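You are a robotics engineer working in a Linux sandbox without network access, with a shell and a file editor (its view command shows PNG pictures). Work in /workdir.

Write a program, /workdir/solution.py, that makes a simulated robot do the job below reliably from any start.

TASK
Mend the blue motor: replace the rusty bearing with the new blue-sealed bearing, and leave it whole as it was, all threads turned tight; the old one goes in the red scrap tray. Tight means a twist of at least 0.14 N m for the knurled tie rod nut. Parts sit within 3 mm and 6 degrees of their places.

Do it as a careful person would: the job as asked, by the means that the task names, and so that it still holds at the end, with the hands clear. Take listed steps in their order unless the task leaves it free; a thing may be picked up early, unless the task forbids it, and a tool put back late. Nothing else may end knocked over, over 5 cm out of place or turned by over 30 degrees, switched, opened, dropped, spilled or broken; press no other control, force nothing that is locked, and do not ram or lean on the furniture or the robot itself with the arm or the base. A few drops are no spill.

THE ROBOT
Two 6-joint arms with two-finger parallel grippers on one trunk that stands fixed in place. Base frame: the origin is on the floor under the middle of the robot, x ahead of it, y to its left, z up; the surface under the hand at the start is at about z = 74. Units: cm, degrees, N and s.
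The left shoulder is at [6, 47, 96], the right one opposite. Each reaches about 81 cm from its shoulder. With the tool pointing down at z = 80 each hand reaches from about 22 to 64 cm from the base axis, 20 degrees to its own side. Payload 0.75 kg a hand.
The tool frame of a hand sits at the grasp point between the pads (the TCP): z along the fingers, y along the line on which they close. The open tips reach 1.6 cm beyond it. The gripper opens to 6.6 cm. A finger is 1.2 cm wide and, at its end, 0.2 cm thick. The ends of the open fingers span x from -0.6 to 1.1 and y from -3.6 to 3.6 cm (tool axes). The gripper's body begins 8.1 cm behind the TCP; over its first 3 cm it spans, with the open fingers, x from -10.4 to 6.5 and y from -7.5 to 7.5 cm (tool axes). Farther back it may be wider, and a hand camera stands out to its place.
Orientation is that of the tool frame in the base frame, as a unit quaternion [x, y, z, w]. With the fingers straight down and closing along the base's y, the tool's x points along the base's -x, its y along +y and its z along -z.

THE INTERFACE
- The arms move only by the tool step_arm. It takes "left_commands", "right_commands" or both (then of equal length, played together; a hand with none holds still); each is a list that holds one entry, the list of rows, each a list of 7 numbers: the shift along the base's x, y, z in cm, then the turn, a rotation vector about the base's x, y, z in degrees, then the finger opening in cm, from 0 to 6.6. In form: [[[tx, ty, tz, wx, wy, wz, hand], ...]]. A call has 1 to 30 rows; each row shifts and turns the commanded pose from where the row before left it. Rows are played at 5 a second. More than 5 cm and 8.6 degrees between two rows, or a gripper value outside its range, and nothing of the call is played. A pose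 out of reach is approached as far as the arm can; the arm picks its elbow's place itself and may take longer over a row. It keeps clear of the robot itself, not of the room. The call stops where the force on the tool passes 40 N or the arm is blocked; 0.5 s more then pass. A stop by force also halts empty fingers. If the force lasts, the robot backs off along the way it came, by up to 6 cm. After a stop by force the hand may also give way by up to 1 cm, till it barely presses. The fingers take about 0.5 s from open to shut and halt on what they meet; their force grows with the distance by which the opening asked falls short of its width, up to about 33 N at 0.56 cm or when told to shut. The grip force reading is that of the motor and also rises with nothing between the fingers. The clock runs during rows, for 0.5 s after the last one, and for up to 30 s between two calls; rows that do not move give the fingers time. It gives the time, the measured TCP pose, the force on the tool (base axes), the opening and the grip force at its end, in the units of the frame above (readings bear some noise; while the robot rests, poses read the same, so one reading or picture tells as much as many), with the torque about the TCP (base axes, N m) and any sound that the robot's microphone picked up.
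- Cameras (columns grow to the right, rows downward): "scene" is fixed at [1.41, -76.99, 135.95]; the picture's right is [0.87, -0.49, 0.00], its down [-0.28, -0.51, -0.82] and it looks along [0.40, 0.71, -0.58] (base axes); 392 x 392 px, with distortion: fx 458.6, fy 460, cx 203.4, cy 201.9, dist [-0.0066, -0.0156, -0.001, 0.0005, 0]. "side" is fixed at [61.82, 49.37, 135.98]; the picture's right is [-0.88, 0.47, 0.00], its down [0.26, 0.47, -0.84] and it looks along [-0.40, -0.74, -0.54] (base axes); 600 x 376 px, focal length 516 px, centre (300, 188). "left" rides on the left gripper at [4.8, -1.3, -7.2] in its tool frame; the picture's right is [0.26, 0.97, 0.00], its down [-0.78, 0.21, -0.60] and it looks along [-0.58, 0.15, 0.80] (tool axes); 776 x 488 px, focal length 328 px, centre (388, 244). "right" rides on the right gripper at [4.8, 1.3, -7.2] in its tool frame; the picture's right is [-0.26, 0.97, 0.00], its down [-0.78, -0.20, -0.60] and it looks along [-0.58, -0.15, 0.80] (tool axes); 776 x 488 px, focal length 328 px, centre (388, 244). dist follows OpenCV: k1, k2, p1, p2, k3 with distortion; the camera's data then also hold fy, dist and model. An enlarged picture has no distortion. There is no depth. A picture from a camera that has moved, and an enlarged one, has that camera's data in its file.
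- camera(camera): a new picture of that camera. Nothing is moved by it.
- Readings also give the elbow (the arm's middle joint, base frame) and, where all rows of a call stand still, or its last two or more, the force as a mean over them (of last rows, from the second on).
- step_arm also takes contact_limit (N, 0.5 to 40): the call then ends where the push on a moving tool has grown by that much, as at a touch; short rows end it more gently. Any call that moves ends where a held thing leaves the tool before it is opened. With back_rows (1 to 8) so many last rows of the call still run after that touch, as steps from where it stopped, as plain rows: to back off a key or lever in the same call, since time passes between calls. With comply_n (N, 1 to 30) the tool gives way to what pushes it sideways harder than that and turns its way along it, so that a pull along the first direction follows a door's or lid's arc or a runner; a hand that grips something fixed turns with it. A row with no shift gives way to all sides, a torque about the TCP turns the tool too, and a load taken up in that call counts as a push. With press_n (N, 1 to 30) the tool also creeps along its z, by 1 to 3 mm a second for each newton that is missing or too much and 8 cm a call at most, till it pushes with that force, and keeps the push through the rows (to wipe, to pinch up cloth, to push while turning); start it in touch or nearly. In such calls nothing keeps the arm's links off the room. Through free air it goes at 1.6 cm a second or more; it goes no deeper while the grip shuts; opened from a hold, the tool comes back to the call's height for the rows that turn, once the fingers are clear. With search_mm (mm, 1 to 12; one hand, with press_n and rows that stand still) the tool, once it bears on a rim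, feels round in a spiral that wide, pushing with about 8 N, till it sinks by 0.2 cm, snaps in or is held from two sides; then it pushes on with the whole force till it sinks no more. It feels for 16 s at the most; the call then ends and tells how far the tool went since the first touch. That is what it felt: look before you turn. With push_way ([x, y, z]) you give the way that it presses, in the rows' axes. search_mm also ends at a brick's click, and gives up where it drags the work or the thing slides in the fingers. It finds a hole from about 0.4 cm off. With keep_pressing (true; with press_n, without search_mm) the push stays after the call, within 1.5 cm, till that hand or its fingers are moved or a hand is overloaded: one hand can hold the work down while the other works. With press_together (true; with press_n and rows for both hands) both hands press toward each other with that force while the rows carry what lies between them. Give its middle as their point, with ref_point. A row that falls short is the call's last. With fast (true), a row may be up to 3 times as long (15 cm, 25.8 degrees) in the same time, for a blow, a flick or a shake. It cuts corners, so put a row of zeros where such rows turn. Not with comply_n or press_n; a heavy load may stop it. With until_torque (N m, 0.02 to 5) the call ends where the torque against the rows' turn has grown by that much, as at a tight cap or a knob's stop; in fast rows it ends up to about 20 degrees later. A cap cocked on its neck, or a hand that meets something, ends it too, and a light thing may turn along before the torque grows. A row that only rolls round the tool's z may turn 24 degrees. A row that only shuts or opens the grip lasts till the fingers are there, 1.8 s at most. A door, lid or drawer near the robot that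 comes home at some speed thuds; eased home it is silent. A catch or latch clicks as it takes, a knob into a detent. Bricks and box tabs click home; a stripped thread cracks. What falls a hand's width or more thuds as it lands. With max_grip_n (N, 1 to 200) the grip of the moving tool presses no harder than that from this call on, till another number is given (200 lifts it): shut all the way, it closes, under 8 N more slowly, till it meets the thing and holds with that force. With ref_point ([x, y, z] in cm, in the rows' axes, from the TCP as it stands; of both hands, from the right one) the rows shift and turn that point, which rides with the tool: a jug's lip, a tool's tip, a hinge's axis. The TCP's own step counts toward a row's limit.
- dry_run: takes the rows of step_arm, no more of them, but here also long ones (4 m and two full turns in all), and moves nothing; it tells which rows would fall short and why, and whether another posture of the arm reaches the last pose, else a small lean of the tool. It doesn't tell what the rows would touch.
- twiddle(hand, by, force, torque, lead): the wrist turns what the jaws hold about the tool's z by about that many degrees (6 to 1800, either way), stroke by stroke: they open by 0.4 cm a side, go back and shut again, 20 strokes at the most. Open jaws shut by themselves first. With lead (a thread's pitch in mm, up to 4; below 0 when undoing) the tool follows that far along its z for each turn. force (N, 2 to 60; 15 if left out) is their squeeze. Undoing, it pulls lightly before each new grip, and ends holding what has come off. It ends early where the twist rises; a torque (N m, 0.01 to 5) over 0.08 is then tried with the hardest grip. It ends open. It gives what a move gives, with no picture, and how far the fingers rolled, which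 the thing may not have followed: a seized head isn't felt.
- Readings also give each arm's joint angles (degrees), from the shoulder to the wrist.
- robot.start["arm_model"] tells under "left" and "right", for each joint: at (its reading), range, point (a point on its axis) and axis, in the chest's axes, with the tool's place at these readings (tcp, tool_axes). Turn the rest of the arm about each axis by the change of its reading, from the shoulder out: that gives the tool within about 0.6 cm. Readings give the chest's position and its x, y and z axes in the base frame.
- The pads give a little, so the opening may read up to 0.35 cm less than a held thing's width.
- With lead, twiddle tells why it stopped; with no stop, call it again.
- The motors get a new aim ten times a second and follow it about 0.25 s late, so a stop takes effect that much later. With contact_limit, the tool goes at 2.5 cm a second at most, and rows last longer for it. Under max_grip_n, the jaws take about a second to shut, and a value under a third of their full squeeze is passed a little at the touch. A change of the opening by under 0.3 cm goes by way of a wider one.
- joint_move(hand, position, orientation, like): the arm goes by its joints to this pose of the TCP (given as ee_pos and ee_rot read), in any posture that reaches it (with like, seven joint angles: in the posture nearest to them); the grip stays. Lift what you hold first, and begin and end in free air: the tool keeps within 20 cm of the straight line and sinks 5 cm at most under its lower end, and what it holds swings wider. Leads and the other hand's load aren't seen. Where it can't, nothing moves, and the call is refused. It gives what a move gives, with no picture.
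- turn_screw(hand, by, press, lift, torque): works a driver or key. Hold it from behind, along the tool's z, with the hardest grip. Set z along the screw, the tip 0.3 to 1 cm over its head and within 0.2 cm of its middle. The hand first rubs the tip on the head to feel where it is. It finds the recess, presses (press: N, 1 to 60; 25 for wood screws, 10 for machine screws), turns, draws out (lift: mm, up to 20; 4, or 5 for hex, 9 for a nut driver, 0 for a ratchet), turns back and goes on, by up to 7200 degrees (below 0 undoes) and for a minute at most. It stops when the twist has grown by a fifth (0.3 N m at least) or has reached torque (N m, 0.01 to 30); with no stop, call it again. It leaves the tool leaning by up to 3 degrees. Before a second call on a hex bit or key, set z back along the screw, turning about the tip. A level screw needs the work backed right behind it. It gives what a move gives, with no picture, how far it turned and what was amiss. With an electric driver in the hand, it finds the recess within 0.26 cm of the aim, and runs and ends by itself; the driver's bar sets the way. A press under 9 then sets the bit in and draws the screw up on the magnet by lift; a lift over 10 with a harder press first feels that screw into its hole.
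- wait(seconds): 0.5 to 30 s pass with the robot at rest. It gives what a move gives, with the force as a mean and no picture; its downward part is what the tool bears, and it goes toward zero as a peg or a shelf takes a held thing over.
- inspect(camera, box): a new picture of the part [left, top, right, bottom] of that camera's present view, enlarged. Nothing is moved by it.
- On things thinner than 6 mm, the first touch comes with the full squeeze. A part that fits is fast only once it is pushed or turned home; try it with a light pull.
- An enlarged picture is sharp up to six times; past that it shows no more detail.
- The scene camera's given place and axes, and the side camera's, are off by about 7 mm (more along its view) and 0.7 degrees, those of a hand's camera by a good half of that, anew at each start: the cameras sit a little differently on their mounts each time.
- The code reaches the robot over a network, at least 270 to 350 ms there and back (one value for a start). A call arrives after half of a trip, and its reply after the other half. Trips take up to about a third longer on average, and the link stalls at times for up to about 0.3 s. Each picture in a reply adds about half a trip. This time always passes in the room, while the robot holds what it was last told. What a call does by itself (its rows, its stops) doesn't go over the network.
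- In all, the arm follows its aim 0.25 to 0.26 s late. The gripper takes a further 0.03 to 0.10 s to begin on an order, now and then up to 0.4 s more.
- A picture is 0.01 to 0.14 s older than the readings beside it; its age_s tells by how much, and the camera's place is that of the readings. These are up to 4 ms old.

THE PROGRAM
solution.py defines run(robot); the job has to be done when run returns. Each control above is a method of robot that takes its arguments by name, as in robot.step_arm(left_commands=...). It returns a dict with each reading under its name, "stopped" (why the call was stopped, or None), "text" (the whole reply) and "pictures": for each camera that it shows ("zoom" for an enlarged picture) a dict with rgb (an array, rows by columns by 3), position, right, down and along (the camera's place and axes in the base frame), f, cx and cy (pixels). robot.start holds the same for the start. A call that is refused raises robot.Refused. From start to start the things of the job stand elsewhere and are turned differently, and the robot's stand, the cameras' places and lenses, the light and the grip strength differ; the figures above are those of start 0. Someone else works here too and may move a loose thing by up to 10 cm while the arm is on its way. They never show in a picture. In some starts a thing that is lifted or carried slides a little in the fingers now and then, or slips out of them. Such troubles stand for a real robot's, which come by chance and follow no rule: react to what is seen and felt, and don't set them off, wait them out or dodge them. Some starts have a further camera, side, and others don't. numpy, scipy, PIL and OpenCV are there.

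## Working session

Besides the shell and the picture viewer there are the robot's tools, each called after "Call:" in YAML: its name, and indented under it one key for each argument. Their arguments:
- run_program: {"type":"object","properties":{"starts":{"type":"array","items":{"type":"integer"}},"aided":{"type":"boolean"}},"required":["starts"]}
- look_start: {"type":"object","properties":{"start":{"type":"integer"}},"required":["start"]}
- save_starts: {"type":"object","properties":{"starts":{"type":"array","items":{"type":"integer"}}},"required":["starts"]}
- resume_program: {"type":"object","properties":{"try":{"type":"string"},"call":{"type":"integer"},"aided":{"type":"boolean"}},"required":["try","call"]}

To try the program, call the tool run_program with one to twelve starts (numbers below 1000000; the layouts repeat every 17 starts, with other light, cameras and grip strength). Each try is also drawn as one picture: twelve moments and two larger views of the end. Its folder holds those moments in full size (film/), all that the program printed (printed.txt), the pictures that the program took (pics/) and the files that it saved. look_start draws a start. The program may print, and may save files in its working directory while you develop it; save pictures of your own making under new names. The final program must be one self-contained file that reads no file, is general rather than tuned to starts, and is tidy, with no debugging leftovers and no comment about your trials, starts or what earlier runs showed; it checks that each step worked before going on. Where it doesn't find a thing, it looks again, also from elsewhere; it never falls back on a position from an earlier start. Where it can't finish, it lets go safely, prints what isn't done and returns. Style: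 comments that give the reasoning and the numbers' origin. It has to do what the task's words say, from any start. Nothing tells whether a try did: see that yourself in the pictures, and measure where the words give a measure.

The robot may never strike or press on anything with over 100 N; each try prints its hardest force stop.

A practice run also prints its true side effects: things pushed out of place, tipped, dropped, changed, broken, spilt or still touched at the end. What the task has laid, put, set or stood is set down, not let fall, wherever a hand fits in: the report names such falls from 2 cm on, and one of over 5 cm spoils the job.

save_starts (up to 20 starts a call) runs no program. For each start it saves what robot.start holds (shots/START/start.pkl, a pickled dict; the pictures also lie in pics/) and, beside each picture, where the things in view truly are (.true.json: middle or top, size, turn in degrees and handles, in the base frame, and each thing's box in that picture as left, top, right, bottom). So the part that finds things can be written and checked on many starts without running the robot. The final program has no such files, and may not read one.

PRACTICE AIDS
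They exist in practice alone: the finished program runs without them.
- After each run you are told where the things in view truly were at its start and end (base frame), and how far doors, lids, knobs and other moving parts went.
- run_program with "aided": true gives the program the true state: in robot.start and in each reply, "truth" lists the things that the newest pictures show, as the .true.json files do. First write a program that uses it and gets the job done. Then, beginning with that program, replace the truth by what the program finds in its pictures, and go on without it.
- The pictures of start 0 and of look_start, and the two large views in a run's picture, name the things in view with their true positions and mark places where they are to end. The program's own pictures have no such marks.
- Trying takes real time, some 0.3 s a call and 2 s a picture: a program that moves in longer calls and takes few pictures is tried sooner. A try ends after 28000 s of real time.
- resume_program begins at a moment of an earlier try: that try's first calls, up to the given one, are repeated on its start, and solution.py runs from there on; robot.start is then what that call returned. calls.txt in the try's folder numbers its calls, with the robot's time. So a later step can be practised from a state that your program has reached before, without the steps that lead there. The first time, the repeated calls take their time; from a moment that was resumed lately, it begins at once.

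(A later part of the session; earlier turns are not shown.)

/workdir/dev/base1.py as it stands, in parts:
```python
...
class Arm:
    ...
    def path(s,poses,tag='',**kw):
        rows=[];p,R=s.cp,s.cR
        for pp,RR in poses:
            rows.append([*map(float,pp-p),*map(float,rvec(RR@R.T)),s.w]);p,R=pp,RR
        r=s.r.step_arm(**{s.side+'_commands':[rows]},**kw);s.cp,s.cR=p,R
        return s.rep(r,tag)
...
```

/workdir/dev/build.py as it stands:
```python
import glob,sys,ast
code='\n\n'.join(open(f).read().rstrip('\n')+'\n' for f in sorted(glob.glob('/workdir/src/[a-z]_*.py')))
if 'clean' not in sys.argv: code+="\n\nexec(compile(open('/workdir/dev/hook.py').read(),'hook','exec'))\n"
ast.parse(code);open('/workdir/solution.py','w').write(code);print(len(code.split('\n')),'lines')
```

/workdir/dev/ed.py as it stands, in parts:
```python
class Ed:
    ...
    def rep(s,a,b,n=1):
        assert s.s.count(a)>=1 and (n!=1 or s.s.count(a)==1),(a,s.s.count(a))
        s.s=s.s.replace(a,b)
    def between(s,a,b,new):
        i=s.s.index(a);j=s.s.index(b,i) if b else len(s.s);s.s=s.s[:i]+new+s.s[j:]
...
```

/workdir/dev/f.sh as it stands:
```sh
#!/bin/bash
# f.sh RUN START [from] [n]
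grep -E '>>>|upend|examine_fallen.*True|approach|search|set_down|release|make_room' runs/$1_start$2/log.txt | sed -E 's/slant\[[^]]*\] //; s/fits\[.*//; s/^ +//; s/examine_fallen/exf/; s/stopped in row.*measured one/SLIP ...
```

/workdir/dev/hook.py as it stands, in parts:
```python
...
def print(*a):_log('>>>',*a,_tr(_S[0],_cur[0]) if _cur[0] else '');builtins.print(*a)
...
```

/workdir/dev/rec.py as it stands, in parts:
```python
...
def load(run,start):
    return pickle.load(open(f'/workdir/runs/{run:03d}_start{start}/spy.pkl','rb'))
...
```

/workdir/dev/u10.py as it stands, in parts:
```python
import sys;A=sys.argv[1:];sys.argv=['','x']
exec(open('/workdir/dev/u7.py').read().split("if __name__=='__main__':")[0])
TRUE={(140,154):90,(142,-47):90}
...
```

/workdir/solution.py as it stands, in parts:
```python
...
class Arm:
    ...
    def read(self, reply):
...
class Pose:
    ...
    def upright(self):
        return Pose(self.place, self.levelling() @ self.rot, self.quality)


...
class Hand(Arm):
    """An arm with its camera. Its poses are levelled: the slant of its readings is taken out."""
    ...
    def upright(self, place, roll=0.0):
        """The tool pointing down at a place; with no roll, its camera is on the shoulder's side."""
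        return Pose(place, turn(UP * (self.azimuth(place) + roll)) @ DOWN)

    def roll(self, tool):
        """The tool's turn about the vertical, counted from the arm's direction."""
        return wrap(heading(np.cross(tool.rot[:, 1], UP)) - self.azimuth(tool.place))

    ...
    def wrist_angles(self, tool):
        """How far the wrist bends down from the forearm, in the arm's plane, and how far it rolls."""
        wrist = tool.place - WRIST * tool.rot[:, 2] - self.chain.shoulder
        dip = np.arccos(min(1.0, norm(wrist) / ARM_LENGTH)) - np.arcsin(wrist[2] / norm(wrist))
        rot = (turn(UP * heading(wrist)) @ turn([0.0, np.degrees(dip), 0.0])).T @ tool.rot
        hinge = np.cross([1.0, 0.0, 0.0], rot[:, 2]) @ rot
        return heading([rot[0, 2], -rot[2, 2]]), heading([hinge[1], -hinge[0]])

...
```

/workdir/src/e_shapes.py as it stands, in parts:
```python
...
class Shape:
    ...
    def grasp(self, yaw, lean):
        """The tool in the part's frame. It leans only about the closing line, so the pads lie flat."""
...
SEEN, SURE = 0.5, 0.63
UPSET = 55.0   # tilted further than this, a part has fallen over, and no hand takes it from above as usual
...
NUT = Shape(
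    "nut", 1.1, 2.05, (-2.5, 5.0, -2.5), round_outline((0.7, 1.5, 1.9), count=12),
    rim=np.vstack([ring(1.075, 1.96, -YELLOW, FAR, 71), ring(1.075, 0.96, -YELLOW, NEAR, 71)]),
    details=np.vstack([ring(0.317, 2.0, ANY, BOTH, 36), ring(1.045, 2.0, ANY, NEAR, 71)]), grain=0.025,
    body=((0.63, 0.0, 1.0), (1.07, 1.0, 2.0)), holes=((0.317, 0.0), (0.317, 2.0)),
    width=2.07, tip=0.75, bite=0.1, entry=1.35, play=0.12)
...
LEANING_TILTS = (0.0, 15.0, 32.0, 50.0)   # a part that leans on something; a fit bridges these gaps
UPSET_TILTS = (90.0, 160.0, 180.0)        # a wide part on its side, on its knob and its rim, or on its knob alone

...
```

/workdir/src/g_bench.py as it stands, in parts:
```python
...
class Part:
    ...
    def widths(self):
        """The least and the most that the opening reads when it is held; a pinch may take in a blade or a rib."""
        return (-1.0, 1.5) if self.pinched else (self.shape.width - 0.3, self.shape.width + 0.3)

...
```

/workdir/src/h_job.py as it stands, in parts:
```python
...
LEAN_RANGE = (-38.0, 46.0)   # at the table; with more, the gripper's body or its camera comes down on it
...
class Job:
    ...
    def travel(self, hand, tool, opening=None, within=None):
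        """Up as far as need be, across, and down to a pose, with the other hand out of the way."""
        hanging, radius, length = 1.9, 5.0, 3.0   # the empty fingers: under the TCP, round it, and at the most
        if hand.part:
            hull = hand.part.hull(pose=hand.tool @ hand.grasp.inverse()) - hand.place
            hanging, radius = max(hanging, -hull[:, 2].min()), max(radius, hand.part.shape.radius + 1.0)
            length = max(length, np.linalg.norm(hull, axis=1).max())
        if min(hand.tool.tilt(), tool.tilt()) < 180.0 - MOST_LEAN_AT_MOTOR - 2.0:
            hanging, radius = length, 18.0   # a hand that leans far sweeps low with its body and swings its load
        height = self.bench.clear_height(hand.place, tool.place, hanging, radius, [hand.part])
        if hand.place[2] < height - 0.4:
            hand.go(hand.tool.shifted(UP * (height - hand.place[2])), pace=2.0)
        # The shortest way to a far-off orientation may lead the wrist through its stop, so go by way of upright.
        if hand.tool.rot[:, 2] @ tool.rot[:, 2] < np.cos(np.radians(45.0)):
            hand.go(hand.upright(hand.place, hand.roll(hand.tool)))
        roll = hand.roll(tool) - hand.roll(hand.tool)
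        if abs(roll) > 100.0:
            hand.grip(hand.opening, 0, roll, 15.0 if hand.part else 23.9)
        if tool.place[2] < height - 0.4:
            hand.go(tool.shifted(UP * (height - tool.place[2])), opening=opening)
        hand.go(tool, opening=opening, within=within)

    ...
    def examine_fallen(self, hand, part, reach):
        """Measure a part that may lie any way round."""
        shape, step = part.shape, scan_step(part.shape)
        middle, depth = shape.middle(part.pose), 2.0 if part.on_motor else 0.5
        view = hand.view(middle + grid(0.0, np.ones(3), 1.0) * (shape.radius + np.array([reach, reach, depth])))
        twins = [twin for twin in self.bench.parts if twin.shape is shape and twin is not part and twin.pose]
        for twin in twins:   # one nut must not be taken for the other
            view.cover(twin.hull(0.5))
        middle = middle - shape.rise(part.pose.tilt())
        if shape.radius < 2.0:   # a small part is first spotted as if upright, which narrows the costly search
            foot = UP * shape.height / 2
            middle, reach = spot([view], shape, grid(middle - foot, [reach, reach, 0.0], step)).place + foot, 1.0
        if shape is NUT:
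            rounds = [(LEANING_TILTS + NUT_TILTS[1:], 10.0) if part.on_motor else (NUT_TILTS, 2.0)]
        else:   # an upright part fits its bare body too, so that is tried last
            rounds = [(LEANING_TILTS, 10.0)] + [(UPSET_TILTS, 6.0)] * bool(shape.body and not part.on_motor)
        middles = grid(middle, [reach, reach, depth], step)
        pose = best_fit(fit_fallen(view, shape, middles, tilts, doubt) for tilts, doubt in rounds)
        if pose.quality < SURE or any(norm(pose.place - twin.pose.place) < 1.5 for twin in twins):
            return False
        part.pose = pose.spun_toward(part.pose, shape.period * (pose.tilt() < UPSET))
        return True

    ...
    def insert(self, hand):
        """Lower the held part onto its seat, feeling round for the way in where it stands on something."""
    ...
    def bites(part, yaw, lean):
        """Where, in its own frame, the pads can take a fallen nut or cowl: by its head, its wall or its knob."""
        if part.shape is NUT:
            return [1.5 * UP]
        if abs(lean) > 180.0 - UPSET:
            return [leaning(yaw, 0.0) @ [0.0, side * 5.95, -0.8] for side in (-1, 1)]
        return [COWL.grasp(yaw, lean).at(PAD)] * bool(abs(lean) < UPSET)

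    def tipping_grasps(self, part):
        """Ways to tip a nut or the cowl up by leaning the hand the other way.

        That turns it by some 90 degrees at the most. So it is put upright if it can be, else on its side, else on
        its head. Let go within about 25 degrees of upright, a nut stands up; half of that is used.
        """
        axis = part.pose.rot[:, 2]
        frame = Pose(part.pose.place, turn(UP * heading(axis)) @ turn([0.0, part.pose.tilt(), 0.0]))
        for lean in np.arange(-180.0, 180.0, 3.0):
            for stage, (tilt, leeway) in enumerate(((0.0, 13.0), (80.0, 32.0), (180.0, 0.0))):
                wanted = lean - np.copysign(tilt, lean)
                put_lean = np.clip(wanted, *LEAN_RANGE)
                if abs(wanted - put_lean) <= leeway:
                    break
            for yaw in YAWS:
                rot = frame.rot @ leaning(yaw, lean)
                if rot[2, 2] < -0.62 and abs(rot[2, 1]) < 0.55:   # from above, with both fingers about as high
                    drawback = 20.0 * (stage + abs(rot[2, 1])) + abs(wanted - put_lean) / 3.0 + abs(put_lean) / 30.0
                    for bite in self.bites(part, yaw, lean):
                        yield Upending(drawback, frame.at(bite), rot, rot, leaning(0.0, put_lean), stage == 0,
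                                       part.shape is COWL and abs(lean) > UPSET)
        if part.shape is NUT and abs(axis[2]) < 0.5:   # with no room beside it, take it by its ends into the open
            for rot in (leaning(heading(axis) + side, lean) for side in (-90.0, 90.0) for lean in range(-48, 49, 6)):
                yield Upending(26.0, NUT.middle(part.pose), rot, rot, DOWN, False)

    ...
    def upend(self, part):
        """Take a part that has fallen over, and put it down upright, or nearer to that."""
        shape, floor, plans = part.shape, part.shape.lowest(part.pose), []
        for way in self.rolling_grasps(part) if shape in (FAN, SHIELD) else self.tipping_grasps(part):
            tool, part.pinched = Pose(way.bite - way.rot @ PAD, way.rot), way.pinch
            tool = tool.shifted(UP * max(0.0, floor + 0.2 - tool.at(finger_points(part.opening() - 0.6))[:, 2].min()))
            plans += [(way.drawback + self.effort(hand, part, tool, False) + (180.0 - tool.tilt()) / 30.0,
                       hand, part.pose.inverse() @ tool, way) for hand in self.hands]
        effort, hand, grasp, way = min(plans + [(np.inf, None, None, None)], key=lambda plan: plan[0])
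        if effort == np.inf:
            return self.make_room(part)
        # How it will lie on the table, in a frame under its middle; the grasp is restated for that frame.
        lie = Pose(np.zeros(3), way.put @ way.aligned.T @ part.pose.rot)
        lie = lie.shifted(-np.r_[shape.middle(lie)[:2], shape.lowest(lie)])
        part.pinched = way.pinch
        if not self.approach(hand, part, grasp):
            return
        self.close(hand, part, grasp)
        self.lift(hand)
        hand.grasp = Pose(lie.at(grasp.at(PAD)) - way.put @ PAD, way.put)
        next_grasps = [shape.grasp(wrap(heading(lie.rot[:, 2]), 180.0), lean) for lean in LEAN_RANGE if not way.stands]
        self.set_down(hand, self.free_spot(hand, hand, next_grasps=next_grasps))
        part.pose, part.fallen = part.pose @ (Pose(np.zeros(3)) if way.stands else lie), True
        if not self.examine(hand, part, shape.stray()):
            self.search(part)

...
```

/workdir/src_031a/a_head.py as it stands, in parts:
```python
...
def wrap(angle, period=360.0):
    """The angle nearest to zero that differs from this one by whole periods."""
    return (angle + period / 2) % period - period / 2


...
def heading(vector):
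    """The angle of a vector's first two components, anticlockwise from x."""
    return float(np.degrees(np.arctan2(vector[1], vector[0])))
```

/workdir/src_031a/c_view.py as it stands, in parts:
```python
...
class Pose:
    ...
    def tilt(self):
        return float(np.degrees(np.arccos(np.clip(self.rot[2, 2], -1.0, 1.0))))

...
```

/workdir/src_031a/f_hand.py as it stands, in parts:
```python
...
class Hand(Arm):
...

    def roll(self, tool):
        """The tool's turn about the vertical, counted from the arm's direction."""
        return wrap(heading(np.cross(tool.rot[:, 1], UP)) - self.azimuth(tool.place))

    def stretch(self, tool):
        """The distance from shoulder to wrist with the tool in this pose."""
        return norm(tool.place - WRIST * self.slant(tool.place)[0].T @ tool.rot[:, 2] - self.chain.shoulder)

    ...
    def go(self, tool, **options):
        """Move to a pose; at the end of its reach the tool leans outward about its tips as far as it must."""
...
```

```bash
cd /workdir; n=$(dev/f.sh 032 143 1 999 | grep -n 'TOSS fan' | head -1 | cut -d: -f1); dev/f.sh 032 143 $n 14; k=$(grep -m1 -B3 'stays 18.4' runs/032_start143/log.txt | grep -oE '^ *\[[0-9]+' | tail -1 | tr -d ' ['); awk -v k=$k '$1>=k-6 && $1<=k+6' runs/032_start143/spy.txt | cut -c1-330
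```

```text
>>> TOSS fan ([38.7, 42.2, 75.3], 180)
[199 t400] search [fan]
[209 t408] exf fan -> True [37.93 42.14 76.97] y25.2 t179.6 q0.97 T[38.7, 42.2, 75.3] y15.0 t180 pic53 
[209 t408] upend [fan]
[214 t424] exf fan -> True [38.81 42.29 76.95] y25.2 t178.8 q0.95 T[38.7, 42.2, 75.3] y15.0 t180 pic54 
[216 t428] exf fan -> True [38.83 42.24 77.01] y25.2 t178.9 q0.95 T[38.7, 42.2, 75.3] y15.0 t180 pic55 
[217 t431] approach fan -> True roll -3 lean 50.4 stretch 38.9
[219 t435] set_down [left,[33.06 28.25 74.19] y180.0 t0.0 q1.00]
>>> Trying to remove the fan: the left arm stays 18.4 cm off its aim T[39.6, 42.1, 95.5] y-177.0 t55
[227 t449] set_down [left,[33.06 28.25 74.19] y180.0 t0.0 q1.00]
>>> Trying to remove the fan: the left arm stays 18.3 cm off its aim T[39.5, 41.9, 95.5] y-177.0 t55
[233 t456] set_down [left,[33.06 28.25 74.19] y180.0 t0.0 q1.00]
>>> Trying to remove the fan: the left arm stays 18.2 cm off its aim T[39.5, 41.8, 95.5] y-177.0 t55
[239 t463] set_down [left,[33.06 28.25 74.19] y180.0 t0.0 q1.00]
213 l t423.8 n8 [-0.26, -0.18, -11.74, -0.25, 0.59, 0.21] 2.4  -> [39.03, 52.4, 82.15] F[-0.1, -0.8, 2.2] Tz-0.12 w2.37 g0.0   T[38.7, 42.2, 75.3] y15.0 t180
214 inspect {'camera': 'left', 'box': [145, 0, 722, 362]} pic54
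215 l t427.5 n6 [0.58, -4.1, -3.4, 0.63, 1.29, -0.21] 2.4  -> [39.54, 48.5, 78.86] F[0.8, 0.6, 2.6] Tz-0.14 w2.37 g0.1   T[38.7, 42.2, 75.3] y15.0 t180
216 inspect {'camera': 'left', 'box': [84, 0, 676, 372]} pic55
217 l t431.1 n6 [-0.09, -1.59, -1.27, -0.05, -0.15, 0.06] 2.4  -> [39.54, 46.9, 77.53] F[1.1, 0.8, 2.5] Tz-0.1 w2.37 g0.1   T[38.7, 42.2, 75.3] y15.0 t180
218 l t433.2 n5 [0.33, 0.25, 0.52, 0.22, -0.56, -0.13] 0.0  -> [39.55, 46.74, 77.76] F[0.81, 0.37, 4.39] Tz0.03 w0.92 g33.2   T[38.7, 42.1, 75.4] y15.0 t176
219 l t435.2 n5 [-0.2, -0.05, 1.88, 0.27, -0.19, -0.05] 0.0  -> [39.52, 46.55, 79.38] F[6.0, 0.4, -0.8] Tz0.11 w0.51 g32.7   T[38.7, 42.5, 75.8] y12.0 t157
220 l t439.0 n13 [-0.14, -0.33, 19.65, -0.12, -0.76, -0.41] 0.0  -> [39.38, 46.61, 98.47] F[0.4, -0.1, -4.6] Tz0.13 w0.21 g33.4   T[38.8, 43.5, 94.2] y10.0 t140
221 l t442.1 n11 [-0.15, -0.02, -0.56, -12.43, -112.95, -96.2] 0.0  -> [39.33, 46.68, 98.44] F[2.1, 0.9, -2.8] Tz0.06 w0.21 g33.1   T[39.7, 42.2, 95.6] y-177.0 t55
222 l t443.2 n0  joint_move  -> [39.32, 46.69, 98.44] F[2.2, 0.3, -0.9] Tz0.04 w0.21 g33.5   T[39.7, 42.2, 95.6] y-177.0 t55
223 l t444.2 n10 [-6.72, -13.59, 0.03, -13.3, -34.99, -17.71] 0.0  -> [39.32, 46.54, 98.44] F[7.1, 3.7, -1.4] Tz-0.11 w0.21 g32.6   T[39.7, 42.1, 95.6] y-177.0 t55
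224 l t445.4 n0  joint_move  -> [39.31, 46.53, 98.44] F[3.8, 1.0, -0.7] Tz-0.04 w0.21 g33.1   T[39.6, 42.1, 95.6] y-177.0 t55
225 l t446.5 n13 [-6.73, -13.47, -18.89, -14.02, -33.55, -16.97] 0.0  -> [39.31, 46.53, 98.44] F[4.0, 2.1, -0.6] Tz-0.11 w0.21 g33.1   T[39.7, 42.1, 95.6] y-177.0 t55
```

```bash
cd /workdir; dev/f.sh 032 136 1 110 | awk 'NR<46 || NR>84'
```

```text
[25 t51] approach cowl -> True roll -0 lean 7.8 stretch 55.8
>>> TOSS cowl ([50.6, 38.7, 77.9], 180)
[30 t63] search [cowl]
[40 t72] exf cowl -> True [48.97 39.62 81.71] y-61.8 t179.6 q0.95 T[50.6, 38.7, 77.9] y86.0 t180 pic16 
[40 t72] upend [cowl]
[45 t85] exf cowl -> True [50.74 38.93 81.31] y-61.8 t177.7 q1.00 T[50.6, 38.7, 77.9] y86.0 t180 pic17 
[49 t91] exf cowl -> True [50.9  38.71 81.34] y-61.8 t177.1 q1.00 T[50.6, 38.7, 77.9] y86.0 t180 pic18 
[52 t97] approach cowl -> True roll 34 lean 51.7 stretch 56.7
[54 t101] set_down [left,[37.01 20.02 74.13] y-150.0 t0.0 q1.00]
[67 t129] release cowl -> None F[-11.   4.   2.] T[37.1, 20.5, 80.2] y-63.0 t90
[68 t129] search [cowl]
[80 t150] exf cowl -> True [40.51 22.09 80.  ] y119.7 t91.2 q0.76 T[37.1, 20.5, 80.2] y-63.0 t90 pic23 
[80 t150] upend [cowl]
[85 t162] exf cowl -> True [34.65 19.75 79.86] y119.4 t89.8 q0.84 T[37.1, 20.5, 80.2] y-63.0 t90 pic24 
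[85 t162] approach cowl -> False 
[85 t162] upend [cowl]
[90 t174] exf cowl -> True [40.55 21.96 80.11] y120.9 t91.9 q0.78 T[37.1, 20.5, 80.2] y-63.0 t90 pic25 
[90 t174] approach cowl -> False 
[90 t174] upend [cowl]
[95 t187] exf cowl -> True [34.64 19.77 79.87] y119.5 t89.8 q0.83 T[37.1, 20.5, 80.2] y-63.0 t90 pic26 
[95 t187] approach cowl -> False 
[95 t187] upend [cowl]
[100 t199] exf cowl -> True [40.52 21.94 80.18] y121.3 t92.4 q0.83 T[37.1, 20.5, 80.2] y-63.0 t90 pic27 
[100 t199] approach cowl -> False 
[100 t199] upend [cowl]
[105 t212] exf cowl -> True [34.62 19.76 79.88] y119.4 t89.8 q0.84 T[37.1, 20.5, 80.2] y-63.0 t90 pic28 
[105 t212] approach cowl -> False 
[105 t212] upend [cowl]
[110 t225] exf cowl -> True [40.54 21.96 80.12] y121.0 t92.0 q0.79 T[37.1, 20.5, 80.2] y-63.0 t90 pic29 
[110 t225] approach cowl -> False 
[110 t225] upend [cowl]
[115 t237] exf cowl -> True [34.62 19.76 79.86] y119.2 t89.9 q0.84 T[37.1, 20.5, 80.2] y-63.0 t90 pic30 
[115 t237] approach cowl -> False 
[115 t237] upend [cowl]
[120 t250] exf cowl -> True [40.54 21.95 80.11] y120.2 t91.8 q0.80 T[37.1, 20.5, 80.2] y-63.0 t90 pic31 
[120 t250] approach cowl -> False 
[120 t250] upend [cowl]
[125 t262] exf cowl -> True [34.64 19.77 79.87] y119.4 t89.8 q0.84 T[37.1, 20.5, 80.2] y-63.0 t90 pic32 
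[125 t262] approach cowl -> False 
>>> Trying to remove the cowl: the cowl can't be stood up T[37.1, 20.5, 80.2] y-63.0 t90
[127 t268] upend [cowl]
[131 t277] exf cowl -> True [40.54 21.93 80.15] y121.6 t92.5 q0.81 T[37.1, 20.5, 80.2] y-63.0 t90 pic33 
[131 t277] approach cowl -> False 
[131 t277] upend [cowl]
[136 t290] exf cowl -> True [40.18 22.9  79.88] y119.6 t90.2 q0.83 T[37.1, 20.5, 80.2] y-63.0 t90 pic34 
[318 t635] approach cowl -> True roll -6 lean 0.2 stretch 47.4
[320 t640] set_down [left,[47.01 16.02 74.13] y45.0 t0.0 q1.00]
[330 t656] release cowl -> None F[ 2. -1. -4.] T[47.2, 16.0, 77.9] y102.0 t0
[338 t668] approach fan -> True roll -0 lean 4.3 stretch 56.7
>>> TOSS fan ([40.9, 12.1, 77.9], 125)
[344 t682] search [fan]
[448 t848] exf fan -> True [72.75 69.42 79.61] y-17.7 t88.3 q0.66 T[40.9, 12.1, 77.9] y94.0 t125 pic135 
[448 t848] upend [fan]
[452 t858] search [fan]
>>> Trying to remove the fan: the fan is nowhere to be seen T[40.9, 12.1, 77.9] y94.0 t125
[584 t1081] search [fan]
[602 t1112] exf fan -> True [73.   69.75 79.24] y-18.2 t87.9 q0.66 T[40.9, 12.1, 77.9] y94.0 t125 pic199 
[602 t1112] upend [fan]
[607 t1124] search [fan]
[624 t1153] exf fan -> True [72.83 69.96 79.74] y-15.9 t93.2 q0.64 T[40.9, 12.1, 77.9] y94.0 t125 pic207 
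[624 t1153] approach fan -> False 
[624 t1153] upend [fan]
[628 t1162] search [fan]
[646 t1194] exf fan -> True [71.64 72.34 79.27] y-91.5 t105.1 q0.63 T[40.9, 12.1, 77.9] y94.0 t125 pic215 
[646 t1194] approach fan -> False 
[646 t1194] upend [fan]
[646 t1194] make_room [fan]
>>> Trying to remove the fan: no hand gets at the fan T[40.9, 12.1, 77.9] y94.0 t125
[648 t1200] upend [fan]
[648 t1200] make_room [fan]
>>> Trying to remove the fan: no hand gets at the fan T[40.9, 12.1, 77.9] y94.0 t125
```

```bash
cd /workdir; dev/f.sh 032 136 68 16; for s in 136 141 146; do echo == $s; grep -B2 'left the tool' runs/032_start$s/spy.txt | sed -E 's/stopped in row ([0-9]+).*measured one/SLIP\1/; s/F\[[^]]*\] //' | cut -c1-200; done; python3 - <<'E'
import pickle
exec(open('/workdir/solution.py').read().split("exec(compile")[0])
for s,n in((143,range(220,225)),):
    D=pickle.load(open(f'runs/032_start{s}/spy.pkl','rb'))
    for c in D['calls']:
        if c['n'] in n:print(c['n'],c['r']['left_joint angles'],{k:str(v)[:200] for k,v in c['r'].items() if not k.startswith(('left_','right_','chest','truth','clock'))})
E
```

```text
[248 t497] approach cowl -> False 
[248 t497] upend [cowl]
[254 t509] exf cowl -> True [33.02 19.23 81.36] y-108.1 t177.3 q1.00 T[33.0, 19.4, 77.9] y-83.0 t180 pic70 
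[257 t515] exf cowl -> True [33.11 19.14 81.35] y-108.1 t177.3 q0.97 T[33.0, 19.4, 77.9] y-83.0 t180 pic71 
[258 t518] approach cowl -> True roll 20 lean 51.0 stretch 52.2
[260 t522] set_down [left,[37.01 20.02 74.13] y-150.0 t0.0 q1.00]
[272 t547] release cowl -> None F[-10.   4.   2.] T[37.3, 20.0, 80.2] y117.0 t90
[273 t547] search [cowl]
[285 t568] exf cowl -> True [40.68 21.58 79.98] y120.4 t91.1 q0.75 T[37.3, 20.0, 80.2] y117.0 t90 pic76 
[285 t568] upend [cowl]
[290 t580] exf cowl -> True [40.35 22.41 79.87] y119.6 t90.2 q0.83 T[37.3, 20.0, 80.2] y117.0 t90 pic77 
[292 t583] exf cowl -> True [40.41 22.34 79.86] y119.0 t89.2 q0.79 T[37.3, 20.0, 80.2] y117.0 t90 pic78 
[293 t587] approach cowl -> True roll 75 lean 47.3 stretch 38.4
[295 t591] set_down [left,[43.01 18.02 74.13] y30.0 t0.0 q1.00]
[307 t616] release cowl -> None F[-0. -0. -4.] T[42.9, 18.1, 77.9] y87.0 t0
[308 t616] exf cowl -> True [42.87 18.2  74.13] y30.1 t1.7 q0.97 T[42.9, 18.1, 77.9] y87.0 t0 pic79 
== 136
220 l t440.2 n9 [0.0, 0.0, 0.0, -87.39, 24.84, -71.12] 0.0  -> [30.66, 38.68, 102.61] Tz0.08 w0.37 g33.0   T[25.0, 40.7, 106.2] y-53.0 t99
221 l t443.8 n14 [12.42, -22.24, 3.04, -50.72, -11.75, -1.68] 0.0  -> [43.21, 16.67, 105.37] Tz0.13 w0.37 g33.1   T[37.2, 20.2, 104.8] y-63.0 t86
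222 l t447.5 n13 [0.08, 0.07, -23.33, 0.69, 0.56, -0.34] 0.0  -> [43.15, 16.74, 82.46] Tz0.13 w0.02 g25.5 SLIP13  T[32.7, 19.2, 78.0] y-83.0 t174
== 141
51 l t101.0 n5 [-0.27, -0.22, -0.13, -0.1, 0.27, 0.07] 0.0  -> [54.18, 36.86, 80.42] Tz-0.02 w3.29 g33.5   T[55.6, 40.6, 80.2] y168.0 t90
52 l t103.0 n6 [0.32, 0.14, 2.25, -0.38, -0.72, 0.02] 0.0  -> [54.11, 37.04, 81.64] Tz-0.13 w3.29 g32.9   T[55.5, 40.8, 81.4] y168.0 t90
53 l t105.3 n13 [-0.94, 0.21, 19.75, -0.3, 0.54, -0.28] 0.0  -> [54.29, 36.87, 91.47] Tz0.06 w0.0 g24.5 SLIP7  T[46.6, 42.2, 80.2] y171.0 t90
--
154 l t316.2 n5 [0.43, -0.09, 0.81, -0.56, -1.02, 0.13] 0.0  -> [45.48, 24.23, 82.78] Tz-0.04 w3.3 g33.2   T[45.4, 24.3, 78.3] y8.0 t4
155 l t318.3 n6 [0.26, -0.05, 2.36, -0.17, -0.94, -0.43] 0.0  -> [45.44, 24.31, 84.35] Tz-0.06 w3.3 g33.1   T[45.4, 24.4, 79.9] y8.0 t4
156 l t320.8 n11 [-0.6, 0.26, 14.55, 0.61, 0.1, -0.14] 0.0  -> [45.55, 24.3, 96.14] Tz-0.02 w0.0 g22.5 SLIP9  T[45.8, 25.2, 77.9] y8.0 t0
== 146
55 l t101.4 n15 [-0.54, 0.04, 21.71, -0.12, 1.55, -0.39] 0.0  -> [45.52, 49.16, 98.64] Tz-0.01 w0.4 g32.5   T[48.9, 44.4, 94.8] y152.0 t175
56 l t102.4 n0  joint_move  -> [45.52, 49.19, 98.64] Tz-0.07 w0.39 g33.1   T[48.9, 44.4, 94.8] y152.0 t175
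57 l t105.7 n11 [0.0, 0.0, 0.0, -78.93, -76.19, -86.26] 0.0  -> [45.49, 49.19, 98.67] Tz-0.11 w0.0 g25.3 SLIP11  T[76.8, 27.9, 77.9] y98.0 t0
220 [-22.9, 10.7, 0.0, 105.5, 42.0, 93.9, -36.3] {'stopped': 'None', "left joints allow a turn about the tool's z of": '[130.0, -210.0]'}
221 [-22.9, 10.6, 0.0, 105.4, 41.7, 93.9, -175.3] {'stopped': 'None', 'left hand out of reach, approached as far as the arm can': 'row 11 (row 11: joint 6 at its end (1 is at the shoulder); short by 0.1 cm and 10.0 degrees)', "left joints allow a turn about the tool's z of": '[0.0, -350.0]'}
222 [-22.9, 10.6, 0.0, 105.4, 41.7, 93.9, -175.3] {'stopped': 'None'}
223 [-22.7, 10.6, 0.0, 105.5, 41.6, 93.9, -175.3] {'stopped': 'None', 'left hand out of reach, approached as far as the arm can': 'row 1 (row 1: joint 6 at its end (1 is at the shoulder); short by 1.0 cm and 3.0 degrees)', "left joints allow a turn about the tool's z of": '[0.0, -350.0]'}
224 [-22.7, 10.6, 0.0, 105.5, 41.6, 93.8, -175.3] {'stopped': 'None'}
```

```bash
cd /workdir; dev/f.sh 032 136 56 13; dev/f.sh 032 141 3 40 | grep -v 'upend\|approach cowl -> False' | head -22; python3 - <<'E'
import pickle
exec(open('/workdir/solution.py').read().split("exec(compile")[0])
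st=pickle.load(open(sorted(__import__('glob').glob('shots/*/start.pkl'))[0],'rb'))
class R:start=st
for side in('left','right'):
    h=Hand(R,side)
    for r in(-120,0,60):
        t=h.upright(np.array([40.,10,100]),r);print(side,r,np.round(h.wrist_angles(t),1),round(h.roll(t),1))
E
```

```text
[207 t406] exf cowl -> True [26.49 33.79 81.72] y133.2 t179.5 q0.96 T[28.4, 33.5, 77.9] y71.0 t180 pic63 
[207 t406] upend [cowl]
[212 t422] exf cowl -> True [28.41 33.23 81.3 ] y133.2 t177.1 q0.98 T[28.4, 33.5, 77.9] y71.0 t180 pic64 
[214 t425] exf cowl -> True [28.48 33.11 81.26] y133.3 t176.8 q1.00 T[28.4, 33.5, 77.9] y71.0 t180 pic65 
[215 t428] approach cowl -> True roll 4 lean 51.9 stretch 42.0
[217 t432] set_down [left,[37.01 20.02 74.13] y-150.0 t0.0 q1.00]
>>> Trying to remove the cowl: the left arm was stopped: SLIP T[32.7, 19.2, 78.0] y-83.0 t174
[222 t448] set_down [left,[47.01 16.02 74.13] y-105.0 t0.0 q1.00]
[236 t474] release cowl -> None F[ 8. -3. -5.] T[33.0, 19.4, 77.9] y-83.0 t180
>>> RECOVERED cowl T[33.0, 19.4, 77.9] y-83.0 t180
[242 t488] search [cowl]
[248 t497] exf cowl -> True [32.68 18.77 81.51] y-108.1 t179.6 q0.99 T[33.0, 19.4, 77.9] y-83.0 t180 pic69 
[248 t497] approach cowl -> False 
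[31 t63] search [cowl]
[36 t64] exf cowl -> True [55.38 37.51 80.19] y-10.2 t90.6 q0.83 T[55.6, 40.5, 80.2] y171.0 t90 pic13 
[40 t78] exf cowl -> True [56.91 44.76 80.48] y175.8 t91.7 q0.66 T[55.6, 40.5, 80.2] y171.0 t90 pic14 
[45 t89] exf cowl -> True [55.62 44.46 79.24] y170.0 t90.6 q0.72 T[55.6, 40.5, 80.2] y171.0 t90 pic15 
[47 t93] exf cowl -> True [55.48 44.57 79.12] y169.2 t88.3 q0.83 T[55.6, 40.5, 80.2] y171.0 t90 pic16 
[50 t99] approach cowl -> True roll 93 lean 37.2 stretch 50.4
[52 t103] set_down [left,[46.36 25.57 74.01] y15.0 t0.0 q1.00]
>>> Trying to remove the cowl: the left arm was stopped: SLIP T[46.6, 42.2, 80.2] y171.0 t90
[56 t111] search [cowl]
[62 t120] exf cowl -> True [35.13 41.82 80.18] y169.8 t90.1 q0.79 T[35.5, 43.9, 80.2] y-9.0 t90 pic19 
[66 t129] exf cowl -> True [37.12 48.49 79.69] y37.3 t91.7 q0.86 T[35.5, 43.9, 80.2] y-9.0 t90 pic20 
[72 t143] exf cowl -> True [34.39 48.01 79.18] y-35.2 t89.1 q0.82 T[35.5, 43.9, 80.2] y-9.0 t90 pic21 
[76 t150] exf cowl -> True [34.29 48.13 79.08] y-24.0 t89.5 q0.82 T[35.5, 43.9, 80.2] y-9.0 t90 pic22 
[78 t154] exf cowl -> True [33.66 41.73 79.18] y172.9 t89.9 q0.82 T[35.5, 43.9, 80.2] y-9.0 t90 pic23 
[84 t168] exf cowl -> True [37.06 48.58 79.64] y160.5 t93.3 q0.76 T[35.5, 43.9, 80.2] y-9.0 t90 pic24 
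[90 t182] exf cowl -> True [34.43 47.99 79.21] y175.9 t89.2 q0.77 T[35.5, 43.9, 80.2] y-9.0 t90 pic25 
[94 t190] exf cowl -> True [34.31 48.11 79.1 ] y174.8 t89.4 q0.84 T[35.5, 43.9, 80.2] y-9.0 t90 pic26 
[96 t194] exf cowl -> True [33.63 41.74 79.19] y173.0 t89.9 q0.80 T[35.5, 43.9, 80.2] y-9.0 t90 pic27 
[102 t208] exf cowl -> True [37.08 48.59 79.72] y172.7 t93.7 q0.74 T[35.5, 43.9, 80.2] y-9.0 t90 pic28 
[108 t222] exf cowl -> True [33.56 41.7  79.28] y172.6 t91.0 q0.76 T[35.5, 43.9, 80.2] y-9.0 t90 pic29 
left -120 [  92.3 -120. ] -120.0
left 0 [92.3 -0. ] 0.0
left 60 [92.3 60. ] 60.0
right -120 [ 109.9 -120. ] -120.0
right 0 [109.9  -0. ] 0.0
right 60 [109.9  60. ] 60.0
```

```bash
cd /workdir; python3 - <<'E'
import sys;sys.path.insert(0,'/workdir/dev')
from ed import Ed
with Ed('src/g_bench.py') as e:
    e.rep('''        """The least and the most that the opening reads when it is held; a pinch may take in a blade or a rib."""
        return (-1.0, 1.5) if''','''        """The least and the most that the opening reads when it is held. A pinch may take in a blade or a rib."""
        return (0.1, 1.5) if''')
with Ed('src/h_job.py') as e:
    e.rep('''            hand.go(hand.upright(hand.place, hand.roll(hand.tool)))
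        roll = hand.roll(tool) - hand.roll(hand.tool)
''','''            hand.go(hand.upright(hand.place, hand.roll(hand.tool)))
        roll = hand.roll(tool) - hand.roll(hand.tool)
''')
    e.rep('''                    drawback = 20.0 * (stage + abs(rot[2, 1])) + abs(wanted - put_lean) / 3.0 + abs(put_lean) / 30.0
''','''                    drawback = 20.0 * (stage + abs(rot[2, 1])) + abs(wanted - put_lean) / 3.0 + abs(put_lean) / 30.0
                    drawback += 2.0 * part.shape.radius * (rot[2, 0] > 0)   # from above, the camera sees half of it
''')
    e.rep('''        next_grasps = [shape.grasp(wrap(heading(lie.rot[:, 2]), 180.0), lean) for lean in LEAN_RANGE if not way.stands]
''','''        next_grasps = [] if way.stands else [shape.grasp(heading(-lie.rot[:, 2]), LEAN_RANGE[1])]
''')
    e.rep('''        if pose.quality < SURE or any(''','''        needed = SURE + 0.07 * (shape is not NUT and pose.tilt() > UPSET)   # other round things fit a bare body
        if pose.quality < needed or any(''')
with Ed('src/f_hand.py') as e:
    e.between('    def roll(self, tool):','    def stretch(self','''    def roll(self, tool):
        """How far the wrist is rolled with the tool in this pose."""
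        return self.wrist_angles(tool)[1]

''')
with Ed('src/e_shapes.py') as e:
    e.rep('''UPSET_TILTS = (90.0, 160.0, 180.0)        # a wide part on its side, on its knob and its rim, or on its knob alone''',
          '''UPSET_TILTS = (90.0, 125.0, 160.0, 180.0)   # a wide part on its side, leaning, on knob and rim, or on its knob''')
E
grep -n 'hand.roll\|self.roll' src/*.py | cut -c1-170
```

```text
src/h_job.py:83:            hand.go(hand.upright(hand.place, hand.roll(hand.tool)))
src/h_job.py:84:        roll = hand.roll(tool) - hand.roll(hand.tool)
src/h_job.py:109:            return abs(hand.roll(tool) - NUT_ROLL) / 30.0
src/h_job.py:564:        hand.grip(nut.opening() - 0.1, 2, roll - hand.roll(hand.tool))
src/h_job.py:671:        for way in self.rolling_grasps(part) if shape in (FAN, SHIELD) else self.tipping_grasps(part):
```

```bash
cd /workdir; sed -i 's/side \* 5.95, -0.8\]/side * 6.0, -1.6]/' src/h_job.py; grep -n '6.0, -1.6' src/h_job.py; for s in 144 145 147; do k=$(grep -m1 -B3 'arm stays' runs/032_start$s/log.txt | grep set_down | grep -oE '^ *\[[0-9]+' | tail -1 | tr -d ' ['); awk -v k=$k '$1>=k-2 && $1<=k+1' runs/032_start$s/spy.txt | sed -E 's/n[0-9]+ \[[^]]*\]//' | cut -c1-160; echo; done; python3 dev/build.py
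```

```text
624:            return [leaning(yaw, 0.0) @ [0.0, side * 6.0, -1.6] for side in (-1, 1)]
219 l t419.5  2.4  -> [38.64, 27.84, 77.79] F[-5.4, 0.7, 3.7] Tz-0.11 w2.4 g0.1   T[36.9, 22.5, 75.3] y43.0 t180
220 l t421.6  0.0  -> [38.67, 27.84, 77.8] F[0.76, 0.04, -2.1] Tz0.02 w0.0 g25.6   T[36.8, 21.1, 75.3] y38.0 t180
221 l t423.6  0.0  -> [38.6, 27.75, 79.45] F[5.3, -1.6, -5.2] Tz0.11 w0.0 g25.9   T[36.8, 21.1, 75.3] y38.0 t180
222 l t427.7  0.0  -> [38.57, 27.8, 101.53] F[0.8, -0.3, -5.0] Tz0.14 w0.0 g25.8   T[36.8, 21.1, 75.3] y38.0 t180

305 l t586.3  2.4  -> [65.43, 29.36, 77.59] F[-11.8, 1.0, 2.8] Tz-0.17 w2.35 g0.0   T[65.7, 24.2, 75.3] y-4.0 t180
306 l t588.4  0.0  -> [65.65, 28.98, 78.4] F[-0.53, -0.65, 4.64] Tz0.05 w0.66 g32.9   T[65.8, 24.0, 75.5] y-5.0 t170
307 l t590.2  0.0  -> [65.76, 28.74, 80.17] F[9.8, -2.7, -2.5] Tz0.25 w0.3 g32.5   T[65.8, 24.5, 76.2] y-4.0 t152
308 l t594.0  0.0  -> [65.82, 28.84, 98.03] F[1.4, -0.2, -4.4] Tz0.2 w0.21 g33.4   T[66.0, 25.0, 93.7] y-3.0 t145

270 l t490.4  2.4  -> [40.06, 36.67, 76.84] F[1.6, 1.5, 2.1] Tz-0.14 w2.38 g0.0   T[37.1, 32.7, 75.3] y174.0 t180
271 l t492.4  0.0  -> [39.97, 36.55, 77.1] F[-3.48, -0.34, 3.64] Tz0.06 w0.78 g23.1   T[37.1, 32.6, 75.4] y174.0 t177
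272 l t494.3  0.0  -> [39.89, 36.36, 78.64] F[7.6, 0.0, -2.8] Tz0.06 w0.38 g22.7   T[37.3, 32.9, 75.7] y172.0 t158
273 l t498.0  0.0  -> [39.78, 36.44, 98.18] F[-0.1, -0.3, -4.8] Tz0.08 w0.22 g23.0   T[37.5, 33.7, 94.5] y170.0 t145

1794 lines
```

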